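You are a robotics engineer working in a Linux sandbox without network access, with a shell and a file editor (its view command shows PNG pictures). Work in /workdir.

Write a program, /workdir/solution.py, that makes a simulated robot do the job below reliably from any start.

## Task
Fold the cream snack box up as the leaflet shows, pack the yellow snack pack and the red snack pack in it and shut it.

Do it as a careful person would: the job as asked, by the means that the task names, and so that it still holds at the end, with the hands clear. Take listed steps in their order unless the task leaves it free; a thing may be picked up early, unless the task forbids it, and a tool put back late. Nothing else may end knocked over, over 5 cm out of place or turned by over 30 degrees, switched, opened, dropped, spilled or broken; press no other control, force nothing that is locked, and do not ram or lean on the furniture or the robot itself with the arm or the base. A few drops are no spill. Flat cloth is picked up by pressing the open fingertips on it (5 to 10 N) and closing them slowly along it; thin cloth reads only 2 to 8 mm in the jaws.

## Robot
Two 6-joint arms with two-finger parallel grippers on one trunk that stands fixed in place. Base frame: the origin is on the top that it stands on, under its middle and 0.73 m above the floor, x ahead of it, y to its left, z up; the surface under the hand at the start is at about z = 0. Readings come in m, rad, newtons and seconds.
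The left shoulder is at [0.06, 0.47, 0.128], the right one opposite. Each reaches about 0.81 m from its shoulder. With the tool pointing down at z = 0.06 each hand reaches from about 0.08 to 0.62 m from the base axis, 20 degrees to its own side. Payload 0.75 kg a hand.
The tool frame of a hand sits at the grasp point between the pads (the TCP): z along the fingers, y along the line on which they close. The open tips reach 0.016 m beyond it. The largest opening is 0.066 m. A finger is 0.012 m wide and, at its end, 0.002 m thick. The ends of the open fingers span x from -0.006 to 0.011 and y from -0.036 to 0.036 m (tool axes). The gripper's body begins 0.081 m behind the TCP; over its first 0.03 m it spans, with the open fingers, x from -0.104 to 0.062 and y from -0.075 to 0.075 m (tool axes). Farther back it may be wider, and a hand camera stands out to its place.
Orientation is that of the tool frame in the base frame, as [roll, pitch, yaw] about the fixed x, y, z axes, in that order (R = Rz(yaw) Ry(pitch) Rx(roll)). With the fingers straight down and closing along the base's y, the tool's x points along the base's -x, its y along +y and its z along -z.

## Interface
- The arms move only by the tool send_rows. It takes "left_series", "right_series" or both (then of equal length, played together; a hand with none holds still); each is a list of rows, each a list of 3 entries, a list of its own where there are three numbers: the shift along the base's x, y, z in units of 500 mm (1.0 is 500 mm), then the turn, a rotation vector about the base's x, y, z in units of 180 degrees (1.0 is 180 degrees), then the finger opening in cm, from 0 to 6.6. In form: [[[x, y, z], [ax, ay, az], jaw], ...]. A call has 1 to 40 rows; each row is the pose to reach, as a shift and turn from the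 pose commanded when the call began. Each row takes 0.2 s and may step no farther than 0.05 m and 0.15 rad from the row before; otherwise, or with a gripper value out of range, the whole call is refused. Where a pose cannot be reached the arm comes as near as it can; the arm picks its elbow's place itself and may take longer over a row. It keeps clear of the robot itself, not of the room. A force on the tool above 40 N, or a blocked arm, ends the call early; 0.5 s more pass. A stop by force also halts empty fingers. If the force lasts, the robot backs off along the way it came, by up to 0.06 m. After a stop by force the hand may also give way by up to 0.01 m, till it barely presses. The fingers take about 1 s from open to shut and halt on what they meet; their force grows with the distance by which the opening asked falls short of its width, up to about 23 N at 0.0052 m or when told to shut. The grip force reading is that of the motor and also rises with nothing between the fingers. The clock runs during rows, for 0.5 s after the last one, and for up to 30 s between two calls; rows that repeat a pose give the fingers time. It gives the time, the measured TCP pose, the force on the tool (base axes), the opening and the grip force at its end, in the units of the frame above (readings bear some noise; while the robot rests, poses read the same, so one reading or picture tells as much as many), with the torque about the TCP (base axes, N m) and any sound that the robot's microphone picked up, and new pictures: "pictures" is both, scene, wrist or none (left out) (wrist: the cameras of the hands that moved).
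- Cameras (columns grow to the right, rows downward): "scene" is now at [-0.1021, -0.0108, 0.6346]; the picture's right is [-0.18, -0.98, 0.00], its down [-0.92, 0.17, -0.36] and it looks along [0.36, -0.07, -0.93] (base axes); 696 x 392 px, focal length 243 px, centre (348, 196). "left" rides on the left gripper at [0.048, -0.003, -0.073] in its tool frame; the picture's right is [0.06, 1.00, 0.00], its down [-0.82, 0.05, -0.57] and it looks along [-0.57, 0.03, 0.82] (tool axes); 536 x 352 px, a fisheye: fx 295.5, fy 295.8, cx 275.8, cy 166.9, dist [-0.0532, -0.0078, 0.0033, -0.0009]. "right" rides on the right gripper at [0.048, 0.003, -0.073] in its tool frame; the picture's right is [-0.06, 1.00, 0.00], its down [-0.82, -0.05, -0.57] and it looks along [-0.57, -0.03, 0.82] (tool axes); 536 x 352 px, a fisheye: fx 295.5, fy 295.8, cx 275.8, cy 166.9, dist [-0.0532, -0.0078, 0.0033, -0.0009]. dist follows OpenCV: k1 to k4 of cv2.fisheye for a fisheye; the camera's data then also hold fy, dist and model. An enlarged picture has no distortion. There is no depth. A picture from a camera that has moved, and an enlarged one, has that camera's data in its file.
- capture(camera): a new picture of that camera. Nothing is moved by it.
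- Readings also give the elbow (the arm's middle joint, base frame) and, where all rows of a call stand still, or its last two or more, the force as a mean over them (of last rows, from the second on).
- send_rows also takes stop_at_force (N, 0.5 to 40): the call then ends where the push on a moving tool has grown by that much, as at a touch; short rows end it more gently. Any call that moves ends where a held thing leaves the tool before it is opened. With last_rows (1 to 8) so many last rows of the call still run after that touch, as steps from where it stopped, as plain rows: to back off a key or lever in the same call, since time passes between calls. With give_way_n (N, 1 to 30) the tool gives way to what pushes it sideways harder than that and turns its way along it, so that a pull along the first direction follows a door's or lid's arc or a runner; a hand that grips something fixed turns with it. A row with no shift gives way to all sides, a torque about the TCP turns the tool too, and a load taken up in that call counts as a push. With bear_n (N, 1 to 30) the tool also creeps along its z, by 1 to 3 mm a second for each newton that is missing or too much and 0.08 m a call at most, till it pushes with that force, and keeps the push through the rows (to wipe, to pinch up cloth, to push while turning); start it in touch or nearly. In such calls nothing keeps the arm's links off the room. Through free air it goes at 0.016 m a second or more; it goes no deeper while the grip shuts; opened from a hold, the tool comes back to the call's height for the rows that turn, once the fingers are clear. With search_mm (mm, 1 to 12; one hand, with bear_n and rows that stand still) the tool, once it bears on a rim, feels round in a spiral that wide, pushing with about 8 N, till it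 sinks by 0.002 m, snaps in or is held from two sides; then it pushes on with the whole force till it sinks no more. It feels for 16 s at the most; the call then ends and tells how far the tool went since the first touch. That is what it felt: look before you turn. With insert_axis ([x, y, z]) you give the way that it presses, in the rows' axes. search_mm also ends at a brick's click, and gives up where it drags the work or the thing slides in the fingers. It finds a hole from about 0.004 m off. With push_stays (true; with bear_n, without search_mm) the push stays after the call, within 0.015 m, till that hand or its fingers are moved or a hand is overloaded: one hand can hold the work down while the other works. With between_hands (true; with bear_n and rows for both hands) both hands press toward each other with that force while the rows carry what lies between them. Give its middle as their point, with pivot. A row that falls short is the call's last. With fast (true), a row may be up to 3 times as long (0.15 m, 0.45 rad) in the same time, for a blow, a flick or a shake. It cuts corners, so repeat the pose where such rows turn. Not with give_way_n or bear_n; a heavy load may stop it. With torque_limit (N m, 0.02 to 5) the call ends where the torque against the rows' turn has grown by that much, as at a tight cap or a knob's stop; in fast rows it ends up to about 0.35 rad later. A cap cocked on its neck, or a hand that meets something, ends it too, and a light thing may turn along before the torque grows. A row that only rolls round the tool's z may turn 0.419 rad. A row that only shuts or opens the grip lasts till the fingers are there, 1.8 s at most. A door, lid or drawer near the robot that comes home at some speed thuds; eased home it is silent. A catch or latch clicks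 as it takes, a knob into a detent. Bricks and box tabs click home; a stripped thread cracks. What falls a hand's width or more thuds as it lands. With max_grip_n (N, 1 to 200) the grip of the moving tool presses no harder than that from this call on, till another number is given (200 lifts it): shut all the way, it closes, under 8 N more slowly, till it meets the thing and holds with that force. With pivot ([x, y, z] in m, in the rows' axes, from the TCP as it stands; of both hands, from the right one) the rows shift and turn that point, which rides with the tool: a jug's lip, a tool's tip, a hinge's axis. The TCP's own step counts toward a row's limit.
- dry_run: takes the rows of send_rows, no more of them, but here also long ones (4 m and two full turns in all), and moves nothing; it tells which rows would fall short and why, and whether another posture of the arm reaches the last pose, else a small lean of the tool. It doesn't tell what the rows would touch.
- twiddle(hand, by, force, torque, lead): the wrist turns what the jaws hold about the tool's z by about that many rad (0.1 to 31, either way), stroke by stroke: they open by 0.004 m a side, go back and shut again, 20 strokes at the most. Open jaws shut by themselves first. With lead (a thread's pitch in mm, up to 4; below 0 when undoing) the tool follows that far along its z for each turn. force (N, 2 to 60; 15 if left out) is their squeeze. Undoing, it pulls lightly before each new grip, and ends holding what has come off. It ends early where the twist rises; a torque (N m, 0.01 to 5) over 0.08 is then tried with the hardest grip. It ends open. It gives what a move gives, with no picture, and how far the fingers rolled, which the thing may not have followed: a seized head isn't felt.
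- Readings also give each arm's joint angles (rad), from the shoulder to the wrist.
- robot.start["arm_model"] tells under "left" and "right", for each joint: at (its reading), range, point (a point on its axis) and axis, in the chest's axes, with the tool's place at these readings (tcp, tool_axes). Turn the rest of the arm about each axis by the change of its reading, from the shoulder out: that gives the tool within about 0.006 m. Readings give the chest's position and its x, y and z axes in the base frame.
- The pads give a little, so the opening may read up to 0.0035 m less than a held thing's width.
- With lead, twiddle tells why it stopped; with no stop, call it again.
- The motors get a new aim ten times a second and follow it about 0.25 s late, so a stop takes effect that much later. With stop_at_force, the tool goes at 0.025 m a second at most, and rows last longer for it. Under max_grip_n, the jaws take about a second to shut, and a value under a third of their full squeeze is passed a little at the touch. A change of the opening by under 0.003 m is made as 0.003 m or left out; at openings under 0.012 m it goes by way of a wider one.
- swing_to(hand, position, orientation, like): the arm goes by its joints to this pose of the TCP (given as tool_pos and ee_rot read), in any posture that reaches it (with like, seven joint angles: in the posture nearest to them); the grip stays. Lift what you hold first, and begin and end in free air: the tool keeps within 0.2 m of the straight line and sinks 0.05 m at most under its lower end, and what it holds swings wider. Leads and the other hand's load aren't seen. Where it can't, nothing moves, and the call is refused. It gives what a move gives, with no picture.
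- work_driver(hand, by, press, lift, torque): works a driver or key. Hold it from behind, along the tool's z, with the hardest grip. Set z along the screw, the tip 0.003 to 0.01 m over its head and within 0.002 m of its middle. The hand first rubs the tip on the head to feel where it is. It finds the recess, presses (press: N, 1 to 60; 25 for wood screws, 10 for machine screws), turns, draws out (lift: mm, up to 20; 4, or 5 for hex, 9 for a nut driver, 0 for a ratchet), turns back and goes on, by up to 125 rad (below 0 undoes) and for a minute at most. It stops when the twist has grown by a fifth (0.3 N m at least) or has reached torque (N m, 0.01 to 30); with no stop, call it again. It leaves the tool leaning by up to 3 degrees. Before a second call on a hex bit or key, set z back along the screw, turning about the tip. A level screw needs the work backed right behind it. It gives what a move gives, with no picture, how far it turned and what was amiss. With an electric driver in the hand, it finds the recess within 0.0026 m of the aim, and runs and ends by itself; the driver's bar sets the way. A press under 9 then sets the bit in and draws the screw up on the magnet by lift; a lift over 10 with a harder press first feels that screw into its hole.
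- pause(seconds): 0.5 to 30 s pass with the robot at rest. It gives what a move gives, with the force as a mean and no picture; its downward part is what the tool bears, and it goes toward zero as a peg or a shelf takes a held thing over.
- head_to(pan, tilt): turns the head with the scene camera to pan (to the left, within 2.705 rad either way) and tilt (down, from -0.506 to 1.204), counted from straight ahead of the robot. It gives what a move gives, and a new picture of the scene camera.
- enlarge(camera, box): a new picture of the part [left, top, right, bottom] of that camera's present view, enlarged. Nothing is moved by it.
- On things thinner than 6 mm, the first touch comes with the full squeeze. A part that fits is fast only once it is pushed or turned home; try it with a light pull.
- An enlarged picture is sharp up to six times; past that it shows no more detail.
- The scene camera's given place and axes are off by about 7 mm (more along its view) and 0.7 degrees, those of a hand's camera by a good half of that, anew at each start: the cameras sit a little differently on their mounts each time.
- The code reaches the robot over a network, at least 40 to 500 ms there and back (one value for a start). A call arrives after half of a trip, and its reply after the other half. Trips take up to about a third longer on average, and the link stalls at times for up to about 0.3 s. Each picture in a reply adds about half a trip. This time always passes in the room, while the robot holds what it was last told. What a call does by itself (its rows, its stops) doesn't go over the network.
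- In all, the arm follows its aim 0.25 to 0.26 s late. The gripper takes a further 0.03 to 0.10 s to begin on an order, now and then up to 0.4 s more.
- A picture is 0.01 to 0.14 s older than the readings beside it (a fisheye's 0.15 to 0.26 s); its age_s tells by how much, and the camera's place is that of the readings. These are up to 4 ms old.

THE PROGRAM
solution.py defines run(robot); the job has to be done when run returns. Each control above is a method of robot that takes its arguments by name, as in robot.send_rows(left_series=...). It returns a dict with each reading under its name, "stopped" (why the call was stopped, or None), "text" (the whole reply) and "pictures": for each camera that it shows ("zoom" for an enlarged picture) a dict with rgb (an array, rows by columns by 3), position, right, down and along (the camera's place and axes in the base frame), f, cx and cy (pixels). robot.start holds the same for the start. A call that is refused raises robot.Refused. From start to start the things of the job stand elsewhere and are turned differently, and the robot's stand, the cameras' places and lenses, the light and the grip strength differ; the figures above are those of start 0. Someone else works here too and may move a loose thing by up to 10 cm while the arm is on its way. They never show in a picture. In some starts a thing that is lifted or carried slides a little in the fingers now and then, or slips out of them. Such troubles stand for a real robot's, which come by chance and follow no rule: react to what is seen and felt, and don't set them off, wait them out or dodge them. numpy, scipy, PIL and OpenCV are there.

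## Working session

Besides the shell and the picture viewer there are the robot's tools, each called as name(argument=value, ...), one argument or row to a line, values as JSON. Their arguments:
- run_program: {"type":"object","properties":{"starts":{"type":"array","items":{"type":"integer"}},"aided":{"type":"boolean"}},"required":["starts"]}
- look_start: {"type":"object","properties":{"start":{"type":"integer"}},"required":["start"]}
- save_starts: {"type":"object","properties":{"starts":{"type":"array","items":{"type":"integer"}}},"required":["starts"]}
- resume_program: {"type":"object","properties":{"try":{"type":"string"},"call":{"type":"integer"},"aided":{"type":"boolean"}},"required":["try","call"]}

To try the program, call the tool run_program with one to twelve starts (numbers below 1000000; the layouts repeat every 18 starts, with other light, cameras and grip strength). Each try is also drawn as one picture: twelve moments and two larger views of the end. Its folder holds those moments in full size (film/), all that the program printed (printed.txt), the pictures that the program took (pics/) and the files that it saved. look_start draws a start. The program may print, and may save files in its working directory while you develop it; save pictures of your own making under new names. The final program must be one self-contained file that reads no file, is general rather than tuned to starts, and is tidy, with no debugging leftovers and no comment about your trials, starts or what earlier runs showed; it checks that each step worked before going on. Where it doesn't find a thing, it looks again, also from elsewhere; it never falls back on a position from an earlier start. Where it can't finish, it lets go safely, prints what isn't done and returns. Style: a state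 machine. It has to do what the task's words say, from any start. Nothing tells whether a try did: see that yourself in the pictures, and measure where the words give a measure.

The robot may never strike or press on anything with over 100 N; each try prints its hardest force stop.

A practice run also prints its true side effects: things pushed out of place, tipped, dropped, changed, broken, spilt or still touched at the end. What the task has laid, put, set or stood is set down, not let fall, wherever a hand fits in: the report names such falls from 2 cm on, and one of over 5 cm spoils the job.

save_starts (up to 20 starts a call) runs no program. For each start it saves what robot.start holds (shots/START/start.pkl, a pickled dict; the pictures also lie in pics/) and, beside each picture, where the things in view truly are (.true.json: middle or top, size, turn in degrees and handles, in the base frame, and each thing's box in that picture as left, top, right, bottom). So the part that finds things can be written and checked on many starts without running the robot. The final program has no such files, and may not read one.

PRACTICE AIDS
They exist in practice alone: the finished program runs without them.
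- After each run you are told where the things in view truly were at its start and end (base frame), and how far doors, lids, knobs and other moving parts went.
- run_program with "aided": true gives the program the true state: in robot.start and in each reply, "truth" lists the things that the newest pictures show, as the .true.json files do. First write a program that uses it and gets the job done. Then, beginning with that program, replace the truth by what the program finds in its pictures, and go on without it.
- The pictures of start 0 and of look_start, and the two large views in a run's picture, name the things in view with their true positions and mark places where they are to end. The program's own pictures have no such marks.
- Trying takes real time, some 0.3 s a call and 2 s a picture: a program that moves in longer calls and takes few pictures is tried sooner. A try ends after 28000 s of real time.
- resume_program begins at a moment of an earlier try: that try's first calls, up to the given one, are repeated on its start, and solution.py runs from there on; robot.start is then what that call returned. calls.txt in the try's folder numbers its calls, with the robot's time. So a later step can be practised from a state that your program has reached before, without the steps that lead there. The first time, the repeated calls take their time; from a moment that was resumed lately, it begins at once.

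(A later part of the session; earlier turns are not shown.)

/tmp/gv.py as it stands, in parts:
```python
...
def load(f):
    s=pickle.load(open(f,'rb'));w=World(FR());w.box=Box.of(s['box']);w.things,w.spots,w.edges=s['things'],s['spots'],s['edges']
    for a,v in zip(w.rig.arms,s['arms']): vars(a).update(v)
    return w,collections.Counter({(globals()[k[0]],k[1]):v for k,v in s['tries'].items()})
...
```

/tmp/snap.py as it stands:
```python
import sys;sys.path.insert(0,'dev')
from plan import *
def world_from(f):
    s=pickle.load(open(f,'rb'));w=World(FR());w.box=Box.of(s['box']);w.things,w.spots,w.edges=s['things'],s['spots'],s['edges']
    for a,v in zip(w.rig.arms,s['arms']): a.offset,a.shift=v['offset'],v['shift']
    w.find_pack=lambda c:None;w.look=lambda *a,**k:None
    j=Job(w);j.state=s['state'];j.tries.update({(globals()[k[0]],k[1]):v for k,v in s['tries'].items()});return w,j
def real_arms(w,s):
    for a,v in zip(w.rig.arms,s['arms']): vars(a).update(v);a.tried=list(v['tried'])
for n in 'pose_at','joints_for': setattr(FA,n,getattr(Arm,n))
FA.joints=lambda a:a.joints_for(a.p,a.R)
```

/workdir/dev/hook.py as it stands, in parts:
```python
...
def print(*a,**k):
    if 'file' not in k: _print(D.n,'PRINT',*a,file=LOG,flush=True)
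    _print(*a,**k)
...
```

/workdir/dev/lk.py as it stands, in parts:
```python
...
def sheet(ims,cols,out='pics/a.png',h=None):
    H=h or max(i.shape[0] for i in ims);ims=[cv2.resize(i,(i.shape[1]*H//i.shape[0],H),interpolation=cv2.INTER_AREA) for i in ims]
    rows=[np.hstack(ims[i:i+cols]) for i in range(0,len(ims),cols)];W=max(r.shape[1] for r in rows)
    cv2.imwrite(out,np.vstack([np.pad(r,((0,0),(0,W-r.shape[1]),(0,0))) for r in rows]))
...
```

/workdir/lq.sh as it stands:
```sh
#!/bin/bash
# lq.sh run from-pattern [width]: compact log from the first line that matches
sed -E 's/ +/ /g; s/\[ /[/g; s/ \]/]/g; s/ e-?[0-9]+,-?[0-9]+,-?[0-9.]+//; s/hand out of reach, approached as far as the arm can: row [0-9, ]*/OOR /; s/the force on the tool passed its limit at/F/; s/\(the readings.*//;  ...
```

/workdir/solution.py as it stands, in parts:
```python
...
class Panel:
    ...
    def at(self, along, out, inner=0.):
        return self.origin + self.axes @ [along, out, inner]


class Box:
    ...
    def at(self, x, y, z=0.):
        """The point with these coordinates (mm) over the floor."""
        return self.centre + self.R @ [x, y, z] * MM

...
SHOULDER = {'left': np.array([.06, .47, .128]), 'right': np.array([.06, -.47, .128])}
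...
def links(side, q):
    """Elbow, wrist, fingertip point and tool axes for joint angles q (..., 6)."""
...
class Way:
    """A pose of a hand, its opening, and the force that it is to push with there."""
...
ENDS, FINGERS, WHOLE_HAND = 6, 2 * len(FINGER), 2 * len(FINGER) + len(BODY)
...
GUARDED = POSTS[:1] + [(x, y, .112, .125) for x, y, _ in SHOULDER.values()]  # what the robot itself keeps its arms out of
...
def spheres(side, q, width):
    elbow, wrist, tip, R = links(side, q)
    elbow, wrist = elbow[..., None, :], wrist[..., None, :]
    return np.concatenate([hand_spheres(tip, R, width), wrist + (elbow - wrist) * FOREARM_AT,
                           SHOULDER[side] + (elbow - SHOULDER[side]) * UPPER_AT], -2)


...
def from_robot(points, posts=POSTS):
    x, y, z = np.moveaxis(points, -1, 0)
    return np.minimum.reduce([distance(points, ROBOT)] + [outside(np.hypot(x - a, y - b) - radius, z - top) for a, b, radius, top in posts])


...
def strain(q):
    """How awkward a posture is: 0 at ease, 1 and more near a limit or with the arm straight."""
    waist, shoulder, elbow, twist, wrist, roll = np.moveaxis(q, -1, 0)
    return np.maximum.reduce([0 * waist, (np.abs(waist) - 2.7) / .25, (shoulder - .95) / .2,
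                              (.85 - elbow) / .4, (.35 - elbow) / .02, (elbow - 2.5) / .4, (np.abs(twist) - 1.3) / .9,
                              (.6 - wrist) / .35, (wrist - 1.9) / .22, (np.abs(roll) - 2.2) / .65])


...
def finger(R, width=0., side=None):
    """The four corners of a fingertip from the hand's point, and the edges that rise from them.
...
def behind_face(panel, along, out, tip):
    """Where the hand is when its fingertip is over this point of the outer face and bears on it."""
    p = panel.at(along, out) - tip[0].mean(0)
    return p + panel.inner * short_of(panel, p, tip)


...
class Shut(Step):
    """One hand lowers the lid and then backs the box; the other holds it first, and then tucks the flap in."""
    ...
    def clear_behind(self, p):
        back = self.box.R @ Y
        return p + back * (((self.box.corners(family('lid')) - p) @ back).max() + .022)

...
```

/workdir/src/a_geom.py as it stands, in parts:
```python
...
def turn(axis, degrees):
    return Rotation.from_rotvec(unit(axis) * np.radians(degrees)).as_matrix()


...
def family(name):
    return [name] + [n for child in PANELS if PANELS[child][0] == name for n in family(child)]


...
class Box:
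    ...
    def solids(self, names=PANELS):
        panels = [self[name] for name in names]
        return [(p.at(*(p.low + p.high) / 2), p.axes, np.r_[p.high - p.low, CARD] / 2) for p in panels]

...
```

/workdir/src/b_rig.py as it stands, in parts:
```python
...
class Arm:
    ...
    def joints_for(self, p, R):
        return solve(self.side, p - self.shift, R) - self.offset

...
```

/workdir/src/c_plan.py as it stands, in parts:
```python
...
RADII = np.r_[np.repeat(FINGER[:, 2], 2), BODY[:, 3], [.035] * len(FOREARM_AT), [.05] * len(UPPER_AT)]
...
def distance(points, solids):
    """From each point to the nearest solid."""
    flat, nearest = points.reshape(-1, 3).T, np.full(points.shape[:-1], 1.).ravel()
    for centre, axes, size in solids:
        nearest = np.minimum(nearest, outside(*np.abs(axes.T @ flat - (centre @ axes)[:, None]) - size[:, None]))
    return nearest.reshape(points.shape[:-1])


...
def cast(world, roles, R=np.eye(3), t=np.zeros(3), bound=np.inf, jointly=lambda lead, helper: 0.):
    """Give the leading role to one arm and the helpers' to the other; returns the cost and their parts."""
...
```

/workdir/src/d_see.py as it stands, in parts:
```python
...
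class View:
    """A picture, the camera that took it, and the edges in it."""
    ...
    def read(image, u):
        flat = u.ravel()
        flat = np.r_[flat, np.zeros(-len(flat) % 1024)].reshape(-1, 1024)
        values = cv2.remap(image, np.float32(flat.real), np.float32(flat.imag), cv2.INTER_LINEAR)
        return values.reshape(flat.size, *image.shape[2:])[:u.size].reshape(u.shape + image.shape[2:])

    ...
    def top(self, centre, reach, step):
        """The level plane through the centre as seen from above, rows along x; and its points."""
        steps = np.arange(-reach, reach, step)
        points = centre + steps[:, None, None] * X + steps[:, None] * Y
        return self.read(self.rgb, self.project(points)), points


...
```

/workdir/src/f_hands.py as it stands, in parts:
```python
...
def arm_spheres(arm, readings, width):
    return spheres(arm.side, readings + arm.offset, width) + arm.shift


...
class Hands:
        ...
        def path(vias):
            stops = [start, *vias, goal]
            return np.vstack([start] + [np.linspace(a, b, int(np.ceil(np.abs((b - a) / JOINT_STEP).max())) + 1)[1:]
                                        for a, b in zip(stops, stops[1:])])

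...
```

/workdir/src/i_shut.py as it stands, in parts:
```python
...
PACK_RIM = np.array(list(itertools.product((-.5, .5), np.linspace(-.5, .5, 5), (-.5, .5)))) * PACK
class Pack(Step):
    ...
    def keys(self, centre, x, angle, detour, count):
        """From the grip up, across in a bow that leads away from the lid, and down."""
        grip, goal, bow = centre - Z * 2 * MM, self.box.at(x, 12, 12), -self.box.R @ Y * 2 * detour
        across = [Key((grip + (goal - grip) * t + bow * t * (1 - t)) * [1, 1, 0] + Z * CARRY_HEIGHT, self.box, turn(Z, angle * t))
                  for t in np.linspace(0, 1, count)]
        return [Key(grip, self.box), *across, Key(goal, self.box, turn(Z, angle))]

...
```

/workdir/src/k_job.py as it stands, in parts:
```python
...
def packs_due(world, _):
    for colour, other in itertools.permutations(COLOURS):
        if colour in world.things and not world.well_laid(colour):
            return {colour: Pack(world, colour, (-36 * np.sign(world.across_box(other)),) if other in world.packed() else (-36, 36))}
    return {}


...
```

```bash
cd /workdir; export OMP_NUM_THREADS=1 OPENBLAS_NUM_THREADS=1; cat > /tmp/pk.py <<'E'
exec(open('/tmp/snap.py').read())
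for f in sys.argv[1:]:
    f='runs/083_start'+f+'.pkl';w,j=world_from(f);real_arms(w,pickle.load(open(f,'rb')))
    (c,st),=packs_due(w,j.tries).items();cost,parts=st.cast(bound=12)
    if not parts: print(f[14:-4],c,cost);continue
    lead,=parts;arm=lead.arm;centre,axes,_=w.things[c][0]
    ks=st.keys(centre,*lead.label,25);q=np.array([arm.joints_for(k.p,k.turn@lead.R) for k in ks]);at=arm_spheres(arm,q,.054)
    sol=w.box.solids(family('back wall'));g=distance(at,sol)-RADII
    pk=np.array([distance(k.p+PACK_RIM@(k.turn@axes).T,sol).min() for k in ks])
    print(f[14:-4],c,'%.1f'%cost,np.round(lead.label,2),'gap',(g.min(1)[::2]*1e3).round().astype(int),'pack',(pk[::2]*1e3).round().astype(int))
E
python /tmp/pk.py 34/snap0702 34/snap0745 34/snap0794 34/snap0844 11/snap0731 11/snap0741; cat dev/smoke.py | head -60; sed -n 840,860p runs/083_start17/calls.txt | tr '\n' ';'
```

```text
34/snap0702 yellow 0.0 [36.  -0.1  0.2] gap [ 14  -7 -12   8  11  29  49  66  81  94 104  96  82  39] pack [49 37 20  3  9 26 25 38 53 66 77 70 52 13]
34/snap0745 yellow 0.2 [-36.  165.2   0. ] gap [71 63 46 32 21 14 12 15 19 26 30 35 46 23] pack [118  99  71  48  27  11  -1   7  11   3  15  22  33  13]
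34/snap0794 yellow 1.6 [36.  10.1  0.2] gap [  1 -20 -20 -10   5  21  41  58  73  84  83  73  60  26] pack [27  0  1  3 -1  8 25 43 60 73 75 64 50 13]
34/snap0844 yellow 0.5 [-36.  -13.7   0.1] gap [87 71 52 35 27 30 35 23 10  4  7 16 28 13] pack [103  98  83  73  62  48  33  18   7  21  30  27  31  13]
11/snap0731 red 0.0 [ 36.  -99.9   0. ] gap [-20 -12 -19 -23 -13  -4   0  13  30  48  57  66  70  36] pack [26  0  3 -1  0  2 -1  7 17 28 39 51 40 13]
11/snap0741 red 0.4 [ 36.  260.2   0. ] gap [-20  -7 -10 -15  -1  21  38  43  50  61  41  26  33  21] pack [26  0  1 -1 -1  3  3 12 26 30 40 35 36 13]
# offline: play the whole job against an ideal robot, to catch slips of the pen
import sys,pickle
src=open('dev/plan.py').read()
exec(src[:src.index('def fake')].replace('FR()','Rig(Robot())'))
class Robot:
    class Refused(Exception): pass
    def __init__(s):
        s.start=dict(pickle.load(open('shots/0/start.pkl','rb')));s.r=dict(s.start);s.t=0;s.grip=200
        s.c={a:(np.array(s.r[a+'_tool_pos']),Rotation.from_euler('xyz',s.r[a+'_ee_rot']).as_matrix()) for a in('left','right')}
    def reply(s):
        for a,(p,R) in s.c.items(): s.r[a+'_tool_pos']=p;s.r[a+'_ee_rot']=Rotation.from_matrix(R).as_euler('xyz');s.r[a+'_ft_force']=[0,0,20]
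        return dict(s.r,text='',stopped=None)
    def send_rows(s,max_grip_n=None,**k):
        s.grip=max_grip_n or s.grip;assert len({len(v) for v in k.values()})==1
        for a in s.c:
            if a+'_series' in k:
                rows=k[a+'_series'];sh=np.array([[0,0,0]]+[r[0] for r in rows])*.5;Q=Rotation.from_rotvec(np.array([[0,0,0]]+[r[1] for r in rows])*np.pi)
                assert len(rows)<=40 and np.linalg.norm(np.diff(sh,axis=0),axis=1).max()<=.05 and (Q[1:]*Q[:-1].inv()).magnitude().max()<=.15
                s.c[a]=(s.c[a][0]+sh[-1],Q[-1].as_matrix()@s.c[a][1]);s.r[a+'_grip_width']=max(rows[-1][2]/100,.054 if s.grip==14 else .003)
        s.t+=.2*len(rows)+.8;return s.reply()
    def pause(s,seconds): s.t+=seconds;return s.reply()
    def swing_to(s,hand,position,orientation,like): s.c[hand]=(np.array(position),Rotation.from_euler('xyz',orientation).as_matrix());return s.reply()
Hands.note=lambda *a:None
exec(src[src.index('def told'):src.index("if __name__")])
def look(w,expected=None):
    expected,w.pending=w.pending,{}
    s=CUR[0]
    if isinstance(s,Pack): w.things[s.colour]=[(w.box.at(CUR[1][0].label[0],12,14),w.box.R,PACK/2)]
    if hasattr(s,'goal'):
        for c in CUR[2]: p,R,z=w.things[c][0];Q=s.goal.R@s.box.R.T;w.things[c]=[(s.goal.centre+Q@(p-s.box.centre),Q@R,z)]
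    w.box=w.box.bent(expected or {})
    if isinstance(s,Ear): n=s.name.split()[0]+' side';w.box=w.box.bent({n:w.box.angles[n]-3})
CUR=[]
for c in Tip,Raise,Ear,Roll,Twist,Crimp,Pack,Shut,PressShut,Drag,Carry:
    def play(s,*parts,f=c.play): CUR[:]=s,parts,s.world.packed();f(s,*parts)
    c.play=play
for n in map(int,sys.argv[1:]):
    w=world_of(n);w.look=lambda e=None:look(w,e);w.confirm=lambda:None;w.follow=lambda g,l:setattr(w,'box',g);w.hand_view=lambda a:(None,)
    read_label=lambda v,c,near:w.things[c][0]
    j=Job(w);j.park();j.state='sides';j.run();j.withdraw();print(j.state,'sim %.0f'%w.rig.robot.t)
840 1909.9 s send_rows;841 1910.0 s capture;842 1911.8 s send_rows;843 1912.6 s send_rows;844 1913.5 s send_rows;845 1914.3 s send_rows;846 1915.5 s send_rows;847 1916.3 s send_rows;848 1917.7 s send_rows;849 1918.6 s send_rows;850 1919.5 s send_rows;851 1920.3 s send_rows;852 1921.1 s send_rows;853 1922.2 s send_rows;854 1923.8 s send_rows;855 1925.4 s send_rows;856 1930.2 s send_rows;857 1933.4 s send_rows;858 1934.2 s swing_to;859 1934.3 s capture;860 1934.5 s enlarge;
```

```bash
cd /workdir; export OMP_NUM_THREADS=1; python - <<'E'
import cv2,glob,numpy as np
fs=[sorted(glob.glob(f'runs/083_start{s}/pics/*_scene.png'))[1] for s in (11,9,17,34)]
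ims=[cv2.resize(cv2.imread(f),None,fx=.9,fy=.9) for f in fs]
cv2.imwrite('pics/a.png',np.vstack([np.hstack(ims[:2]),np.hstack(ims[2:])]))
E
sed -n 731,737p runs/083_start11/calls.txt | tr '\n' ';'; grep -h "blocked" runs/0[78]*/log.txt | grep '!!' | sed -E 's/.*blocked//; s/;.*</ </' | sort | uniq -c | sort -rn | head -20
```

```text
731 1718.9 s enlarge;732 1723.9 s send_rows;733 1729.0 s send_rows;734 1731.4 s swing_to;735 1732.3 s swing_to;736 1732.6 s capture;737 1732.9 s enlarge;     25  (hand on something outside); the commanded pose is now the m
      6  (hand on something outside) < play1536 push1527
      1 ; the commanded pose is now the measured one
      1  < play1982 settle406
      1  (upper arm on something outside) < recover2247 withdraw1443 park1397 travel1389
      1  (hand on something outside); the commanded pose is now the 
```

View /workdir/pics/a.png

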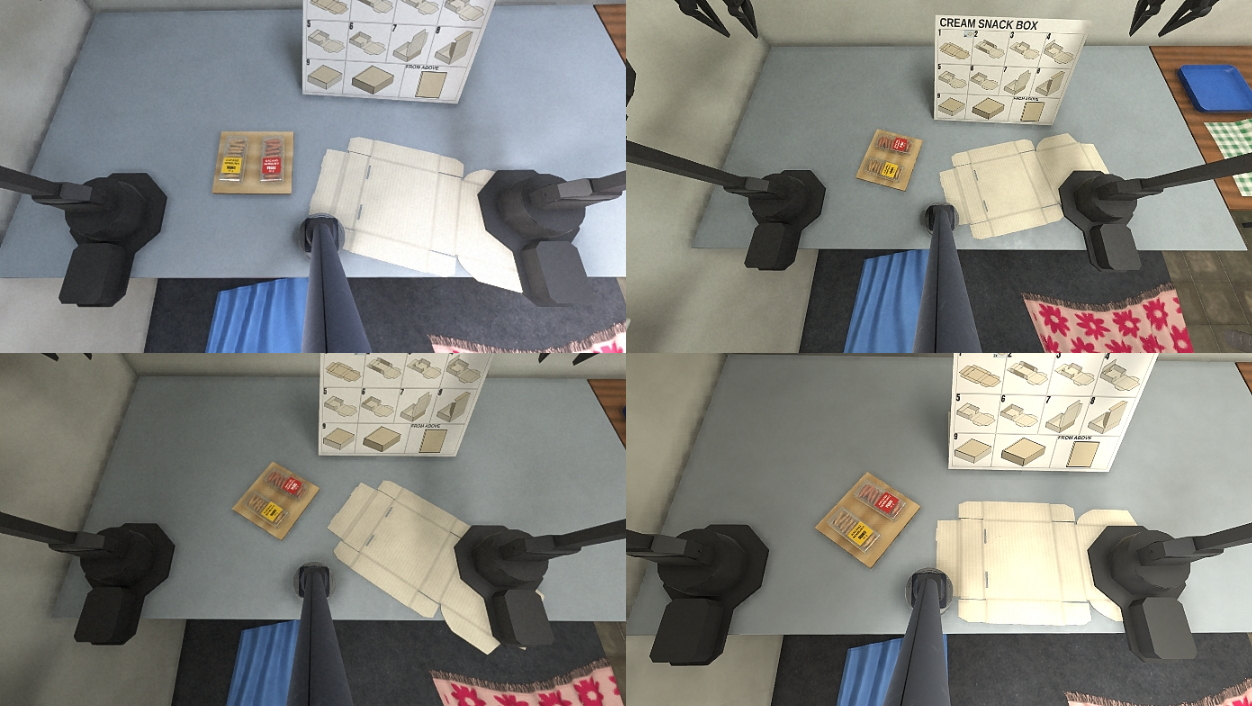

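```bash
cd /workdir; export OMP_NUM_THREADS=1; python - <<'E'
import sys;sys.path.insert(0,'dev')
from lk import *
import json
ims=[]
for n in range(18):
    fs=sorted(glob.glob(f'runs/074_start{n}/pics/*_scene.png')) or sorted(glob.glob(f'runs/0[78]*_start{n}/pics/*_scene.png'))
    if not fs: print(n,'none');continue
    f=min(fs,key=lambda f:abs(json.load(open(f[:-3]+'json'))['along'][1]));d=json.load(open(f[:-3]+'json'));d['rgb']=cv2.imread(f)
    v=View(d);im,_=v.top(np.array([.2,0,0]),.95,.006);im=np.ascontiguousarray(im[::-1,::-1][50:250])
    for y in .6,.7,.8,-.6,-.7,-.8: c=int((.95-y)/.006);cv2.line(im,(c,0),(c,200),(0,0,255),1)
    for x in .7,.6,-.2: r=int((1.15-x)/.006)-50;cv2.line(im,(0,r),(320,r),(255,0,0),1)
    cv2.putText(im,str(n),(140,20),0,.6,(0,255,255),2);ims.append(im)
sheet(ims,5)
E
```

```text
(no output)
```

View /workdir/pics/a.png

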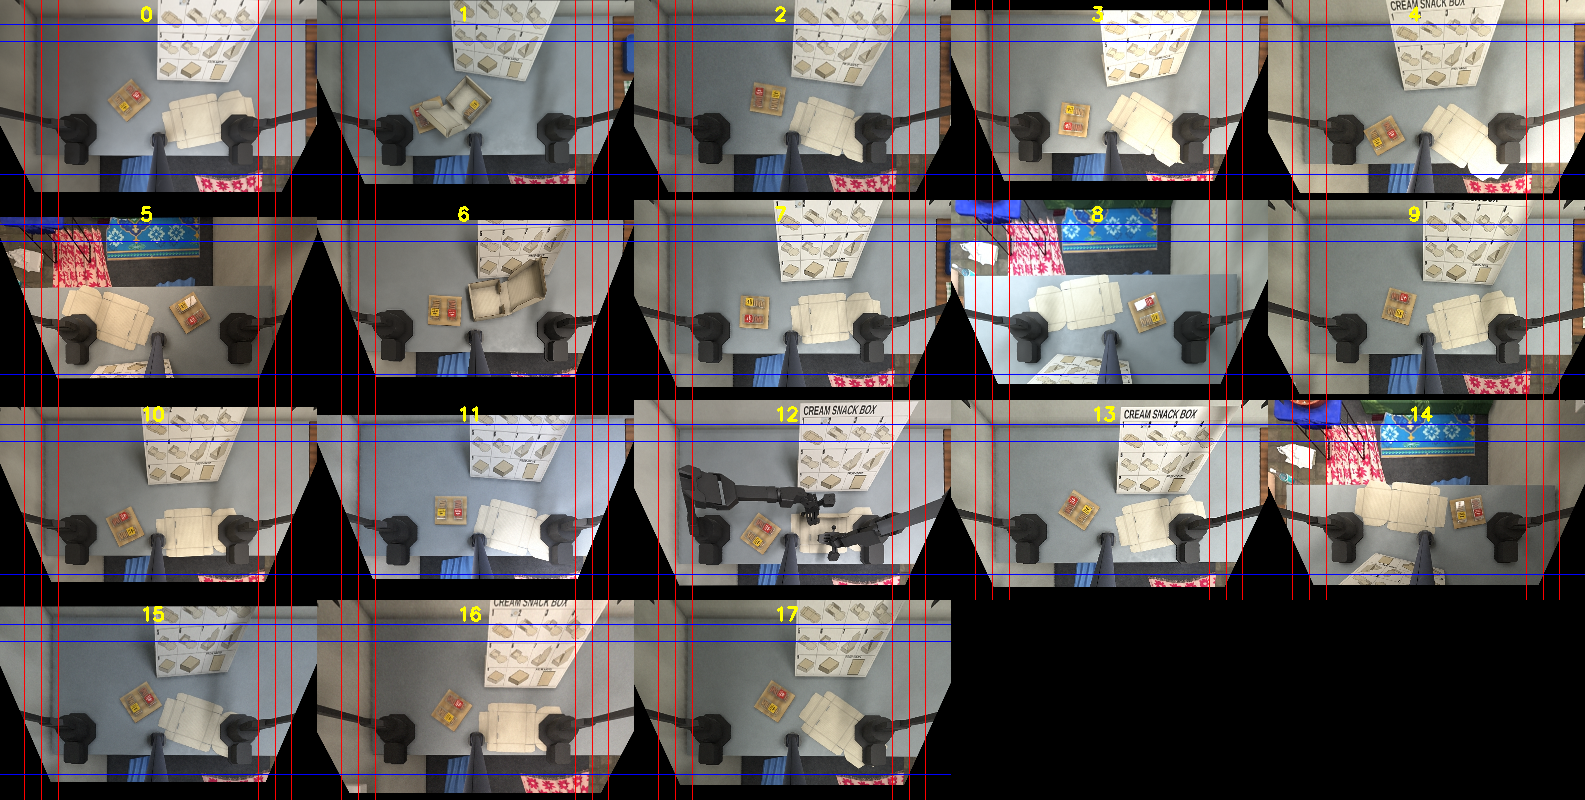

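```bash
cd /workdir; export OMP_NUM_THREADS=1 OPENBLAS_NUM_THREADS=1; python - <<'E'
exec(open('/tmp/snap.py').read())
f='runs/083_start17/snap0838.pkl';w,j=world_from(f);real_arms(w,pickle.load(open(f,'rb')))
st=Shut(w);cost,(lead,pinch,tuck)=st.cast();arm=lead.arm
ways=[Way(behind_face(box['lid'],0,.085,finger(lean@lead.R)),lean@lead.R,0.,box['lid'].inner*3) for box,lean in zip(st.boxes,st.leans)]
start=st.clear_behind(ways[0].p)
for p,R in [(start,ways[0].R)]+[(x.p,x.R) for x in ways[:3]]:
    q=arm.joints_for(p,R);at=spheres(arm.side,q,0.);g=from_robot(at[:-2],GUARDED)-RADII[:-2]
    print((p*1e3).round(),[round(x,2) for x in q],'strain %.2f own %d sphere %d'%(strain(q),g.min()*1e3,g.argmin()),(at[g.argmin()]*1e3).round(),'hand-upper',int((np.linalg.norm(at[:WHOLE_HAND,None]-np.linspace(SHOULDER[arm.side],links(arm.side,q)[0],9),axis=-1)-RADII[:WHOLE_HAND,None]).min()*1e3))
print(lead.R.round(2))
E
grep -h "robot's body" runs/08*/log.txt | cut -c1-60 | wc -l; sed -n 119,128p runs/083_start34/calls.txt | tr '\n' ';'; grep '!!' runs/083_start34/log.txt | sed -E 's/\(the readings.*</</'| head -3; grep -n "def play" -A32 runs/083_start34/solution.py | grep -n "push(" | head -3; grep -h '!!' runs/08[23]*/log.txt | grep "limit" | sed -E 's/\(the readings.*</</; s/the force on the tool passed its//'
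```

```text
[171.  31.  80.] [np.float64(-1.71), np.float64(0.19), np.float64(2.18), np.float64(1.54), np.float64(0.82), np.float64(0.12)] strain 0.26 own 17 sphere 15 [  5.  78. 107.] hand-upper 240
[197. -15.  80.] [np.float64(-1.63), np.float64(0.3), np.float64(2.0), np.float64(1.53), np.float64(0.76), np.float64(0.22)] strain 0.26 own -28 sphere 15 [ 30.  31. 107.] hand-upper 257
[204. -27.  94.] [np.float64(-1.61), np.float64(0.3), np.float64(1.94), np.float64(1.48), np.float64(0.76), np.float64(0.31)] strain 0.20 own -22 sphere 15 [ 37.  19. 122.] hand-upper 262
[211. -40. 106.] [np.float64(-1.59), np.float64(0.31), np.float64(1.87), np.float64(1.41), np.float64(0.75), np.float64(0.41)] strain 0.12 own -14 sphere 15 [ 45.   6. 134.] hand-upper 264
[[ 0.9  0.   0.3]
 [-0.  -1.   0.2]
 [ 0.3 -0.2 -0.9]]
21
119 245.4 s enlarge;120 251.7 s send_rows;121 255.8 s send_rows;122 256.0 s capture;123 258.6 s send_rows;124 260.4 s send_rows;125 261.3 s send_rows;126 262.6 s send_rows;127 263.9 s send_rows;128 264.8 s send_rows;!! 127 stopped in row 4 (left hand): the force on the tool passed its limit at 40 N < play1550 push1537
!! 146 stopped in row 5 (left hand): the force on the tool passed its limit at 40 N < play1550 push1537
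!! 641 stopped in row 2 (left hand): the held thing left the tool; the commanded pose is now the measured one < run2237 play1805
10:1536-        def push(ways):
20:1546-        push([Way(way(self.box).p + outward * gap, force=self.force(self.box) * part - Z * 4 * low)
24:1550-            push([way(box) for box in part])
!! 593 stopped in row 12 (right hand):  limit at 48 N < play1799
!! 525 stopped in row 19 (left hand):  limit at 42 N < play1799
!! 270 stopped in row 4 (left hand):  limit at 40 N < play1540 push1527
!! 754 stopped in row 13 (right hand):  limit at 45 N < play1799
!! 816 stopped in row 20 (right hand):  limit at 44 N < play1799
!! 972 stopped in row 10 (left hand):  limit at 43 N < play1961
!! 686 stopped in row 1 (left hand):  limit at 40 N < play1982 settle406
!! 127 stopped in row 4 (left hand):  limit at 40 N < play1550 push1537
!! 146 stopped in row 5 (left hand):  limit at 40 N < play1550 push1537
```

```bash
cd /workdir; for s in 9 11 17; do echo == $s; ./lq.sh 083_start$s survey | grep -v "^[0-9]* \(hooked\|raise\|tipped\|crimp\|seen\|over\)\|left the tool" | sed '/Pack yellow [0-9]/q' | sed -E 's/ [lr]\[[-0-9 ]*\]//g; s/ @[-0-9,]*//; s/^[0-9]+ //; s/^look //; s/ to [-0-9,]*//; s/ side a little/~/; s/ for [A-Za-z ~]*//' | grep -v "^ cal" | tr '\n' ';' | sed 's/ ;/;/g'; echo; done
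```

```text
== 9
survey l451,-192e7 b209,168e4 r254,155e4 y163,180e4 edges [];1.00;Raise left~ 0.1;LS6 0.97;Raise LS 0.1;LS90 LF-24 LB-24 0.97;Carry1.2;0.96;Raise right~ 0.1;0.97;Raise right~ 0.2;0.99;Raise RS 0.1;0.99;Raise right~ 0.1;0.98;Raise right~ 0.2;RS3 0.98;Raise RS 0.2;RS92 RF-32 RB-32 0.95;Ear LB 0.1;LS79 LB85 0.96;Ear RB 0.1;RS82 RB86 0.95;Carry1.9;LF-22 0.90;Ear RF 0.1;RS76(81) RF91 RB86(92) 0.87;Ear LF 0.6;LS73(75) RS76(81) LF88 RB86(92) 0.89;Raise right side again 0.1;RS92 0.91;Raise left side again 0.1;LS90 0.89;Tip F 0.0;F13(15) 0.87;Raise F 0.3;F50 0.91;Roll F 0.4;TEXT 427 heard: click, click;LF90 F90 T80 I99 0.86;Carry1.8;0.87;Tip B 0.1;B9(7) L-2(-0) 0.91;Carry2.1;L-0? 0.91;Raise B 0.1;B43 L22 0.91;Twist LW 0.6;L20 LW66 0.91;Carry12.0;RS90? 0.91;Twist RW 0.3;RW61? 0.89;Carry1.9;B42 RW65 0.90;Crimp RW 0.2;B44 L22 RW95 0.90;Carry12.0;0.84;Crimp LW 0.1;LW92 0.84;Carry13.9;0.90;Twist P 0.1;B30 P67 0.91;Pack yellow 0.0;
== 11
survey l485,-180e15 b198,152e13 r196,105e12 y197,199e12 edges [];0.91;Raise left~ 0.1;LS10 LW-0(-6) 0.94;Drag79.7;0.92;Raise LS 0.9;LS86 LF-11 LB-11 0.98;Carry100.9;0.96;Raise right~ 0.2;0.97;Raise right~ 0.2;0.97;Raise RS 0.1;0.96;Raise right~ 0.2;0.96;Raise right~ 0.3;0.97;Raise RS 0.2;RS90 RF-24 RB-24 0.95;Ear LB 0.1;LS76 LB84 0.97;Ear LB 0.1;LS72 LB93 0.96;Ear RB 0.1;RS79 RB86 0.95;Ear LF 0.2;LS70 LF93 0.91;Ear RF 0.6;RS73 RF94 0.86;Raise right side again 0.1;RS90 0.89;Raise left side again 0.1;LS87 0.88;Carry48.7;0.92;Tip F 0.0;RF94(97) F13 0.90;Raise F 0.3;RF94(97) F49 0.91;Roll F 0.2;TEXT 452 heard: click, click;LS89 LF90 RF90 F90 T80 I100 0.81;Tip B 0.1;B13 0.91;Raise B 0.7;B43 L22 0.86;Carry12.0;0.87;Twist LW 0.2;LW66 0.86;Carry1.8;0.89;Twist RW 0.0;RW66 0.90;Crimp RW 0.1;RW94 0.89;Carry12.0;0.88;Crimp LW 0.1;LW90 0.87;Carry12.4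;LW88? 0.83;Twist P 0.4;B30 P67 0.85;Pack yellow 0.0;
== 17
survey l491,-230e8 b241,96 r280,70e10 y201,121e10 edges [];0.99;Drag6.2;LW0(-4) 0.95;Drag101.3;LW-4? 0.98;Raise right~ 0.2;0.99;Raise right~ 0.3;RS2 0.98;Drag3.3;LW0(-4) 0.99;Drag2.8;LW-4? 0.98;Raise RS 0.3;RS89 RF-21 RB-21 0.99;Carry18.6;LW0(-6) 0.94;Carry78.8;RS86 RB-51 0.97 leaflet moved;Raise left~ 0.8;0.97;Raise left~ 0.2;0.95;Raise LS 0.4;0.98;Raise left~ 0.3;LS8 RB-41 0.96;Carry1.2;0.99;Raise LS 0.1;LS88 LF-15 LB-15 0.97;Ear LB 0.1;LS79(82) LB86(83) 0.95;Ear LB 0.1;LS76(79) LB92(89) 0.92;Carry1.9;0.93;Ear RB 0.3;LS79 RS80(83) RB86(82) 0.90;Ear RB 0.1;RS77(80) RB89(86) 0.91;Ear RF 0.6;RS75(78) RF88 0.89;Ear LF 0.6;LS71(75) LF92 0.86;Raise right side again 0.1;RS90(92) 0.87;Raise left side again 0.1;LS88 0.89;Tip F 0.2;F12 0.91;Carry2.0;0.92;Raise F 0.2;F49(47) 0.91;Carry12.0;0.88;Roll F 0.4;TEXT 558 heard: click, click;LS90 LF90 F90 T80 I99 0.82;Tip B 0.1;B12 0.90;Raise B 0.2;B43 L22 0.91;Carry2.2;0.84;Twist LW 0.3;LW66 0.85;Twist RW 0.3;RW64? 0.84;Carry2.0;0.83;Crimp RW 0.6;RW89 0.83;Carry12.0;B44(36) L22(30) P-4? 0.83;Crimp LW 0.3;B44(49) L22(16) P-6? LW92 0.77;Twist P 0.5;B31 P67 0.91;Pack yellow 0.2;
```

```bash
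cd /workdir; ./lq.sh 083_start17 'Raise RS' 110 | head -16; for f in runs/08[2-3]_start*/log.txt; do awk -v f=${f:5:12} '/look/{if(p){r=($0~/[LR]S[0-9]/)?$3:"-";printf "%s%s:%s ",p,q,r;p=""}} /^[0-9]+ Raise (left side a little|right side a little|LS|RS) /{p=($0~/little/)?substr($3,1,1):$3;match($0,/ [lr]\[[-0-9 ]*\]/);q=substr($0,RSTART+1,RLENGTH-1);gsub(/ +/,",",q);sub(/\[,/,"[",q)} END{print "<",f}' $f; done
```

```text
158 Drag for Raise RS to 155,-209,161 3.3 l[-4 4] r[0 0]
171 look LW0(-4) @120,-222,118 0.99 
171 Drag for Raise RS to 145,-199,154 2.8 l[-2 3] r[0 0]
184 look LW-4? @145,-225,129 0.98 
184 Raise RS 0.3 l[-1 5] r[0 0]
204 look RS89 RF-21 RB-21 @145,-226,129 0.99 
204 Carry for Raise left side a little to 155,-209,165 18.6 r[0 0]
218 look LW0(-6) @156,-210,165 0.94 
218 Carry for Raise left side a little to 194,-239,-125 78.8 r[-1 5]
233 look RS86 RB-51 @194,-240,-125 0.97 leaflet moved
233 Raise left side a little 0.8 r[1 0] l[2 5]
251 look @187,-243,-130 0.97 
251 Raise left side a little 0.2 r[1 0] l[2 5]
267 look @180,-245,-133 0.95 
267 Raise LS 0.4 l[3 3] r[-1 -3]
285 look @181,-244,-133 0.98 
lr[1,0]:LS10 LSr[1,-3]:LS90 rr[-1,-3]:RS5 rr[-1,0]:RS15 RSr[-1,0]:RS93 < 082_start1/l
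lr[1,-3]:LS5 < 082_start10/
< 082_start11/
lr[1,-3]:LS2 lr[1,0]:LS10 LSr[1,-3]:LS90 rr[-1,-3]:RS5 RSr[-1,0]:RS89 < 082_start16/
< 082_start17/
< 082_start18/
< 082_start2/l
rl[-1,0]:RS8 RSl[-1,0]:RS88 ll[1,0]:LS12 LSl[1,0]:LS89 < 082_start23/
ll[1,5]:- ll[1,3]:- ll[1,0]:- ll[2,5]:- ll[1,3]:- ll[1,5]:- lr[1,-3]:LS4 lr[2,0]:- LSl[2,5]:LS94 rr[-1,0]:RS9 RSr[-1,0]:RS89 < 082_start31/
lr[1,0]:LS10 LSr[1,-3]:LS89 rr[-1,0]:RS11(14) RSr[-1,0]:RS90 < 082_start4/l
< 082_start6/l
< 082_start9/l
< 083_start10/
lr[1,0]:LS10 LSr[1,0]:LS86 rr[-1,-3]:- rr[-1,-3]:- RSr[-1,-3]:- rr[-1,-3]:- rr[-2,0]:- RSr[-1,0]:RS90 < 083_start11/
rl[-1,0]:- rl[-1,3]:RS2 RSl[-1,5]:RS89 lr[1,0]:- lr[1,0]:- LSl[3,3]:- lr[1,0]:LS8 LSr[1,-3]:LS88 < 083_start17/
lr[1,0]:LS5 LSr[1,0]:LS90 rr[-1,0]:RS6(4) rr[-2,-3]:RS27 RSl[-1,3]:RS93 < 083_start19/
lr[1,0]:- lr[1,-3]:- lr[2,0]:LS11 LSl[1,5]:LS89 rr[-1,0]:RS5 RSr[-1,0]:RS89 < 083_start34/
lr[1,-3]:LS6 LSr[1,-3]:LS90 rr[-1,-3]:- rr[-1,-3]:- RSr[-1,-3]:- rr[-1,-3]:- rr[-1,0]:RS3 RSr[-1,0]:RS92 < 083_start9/l
```

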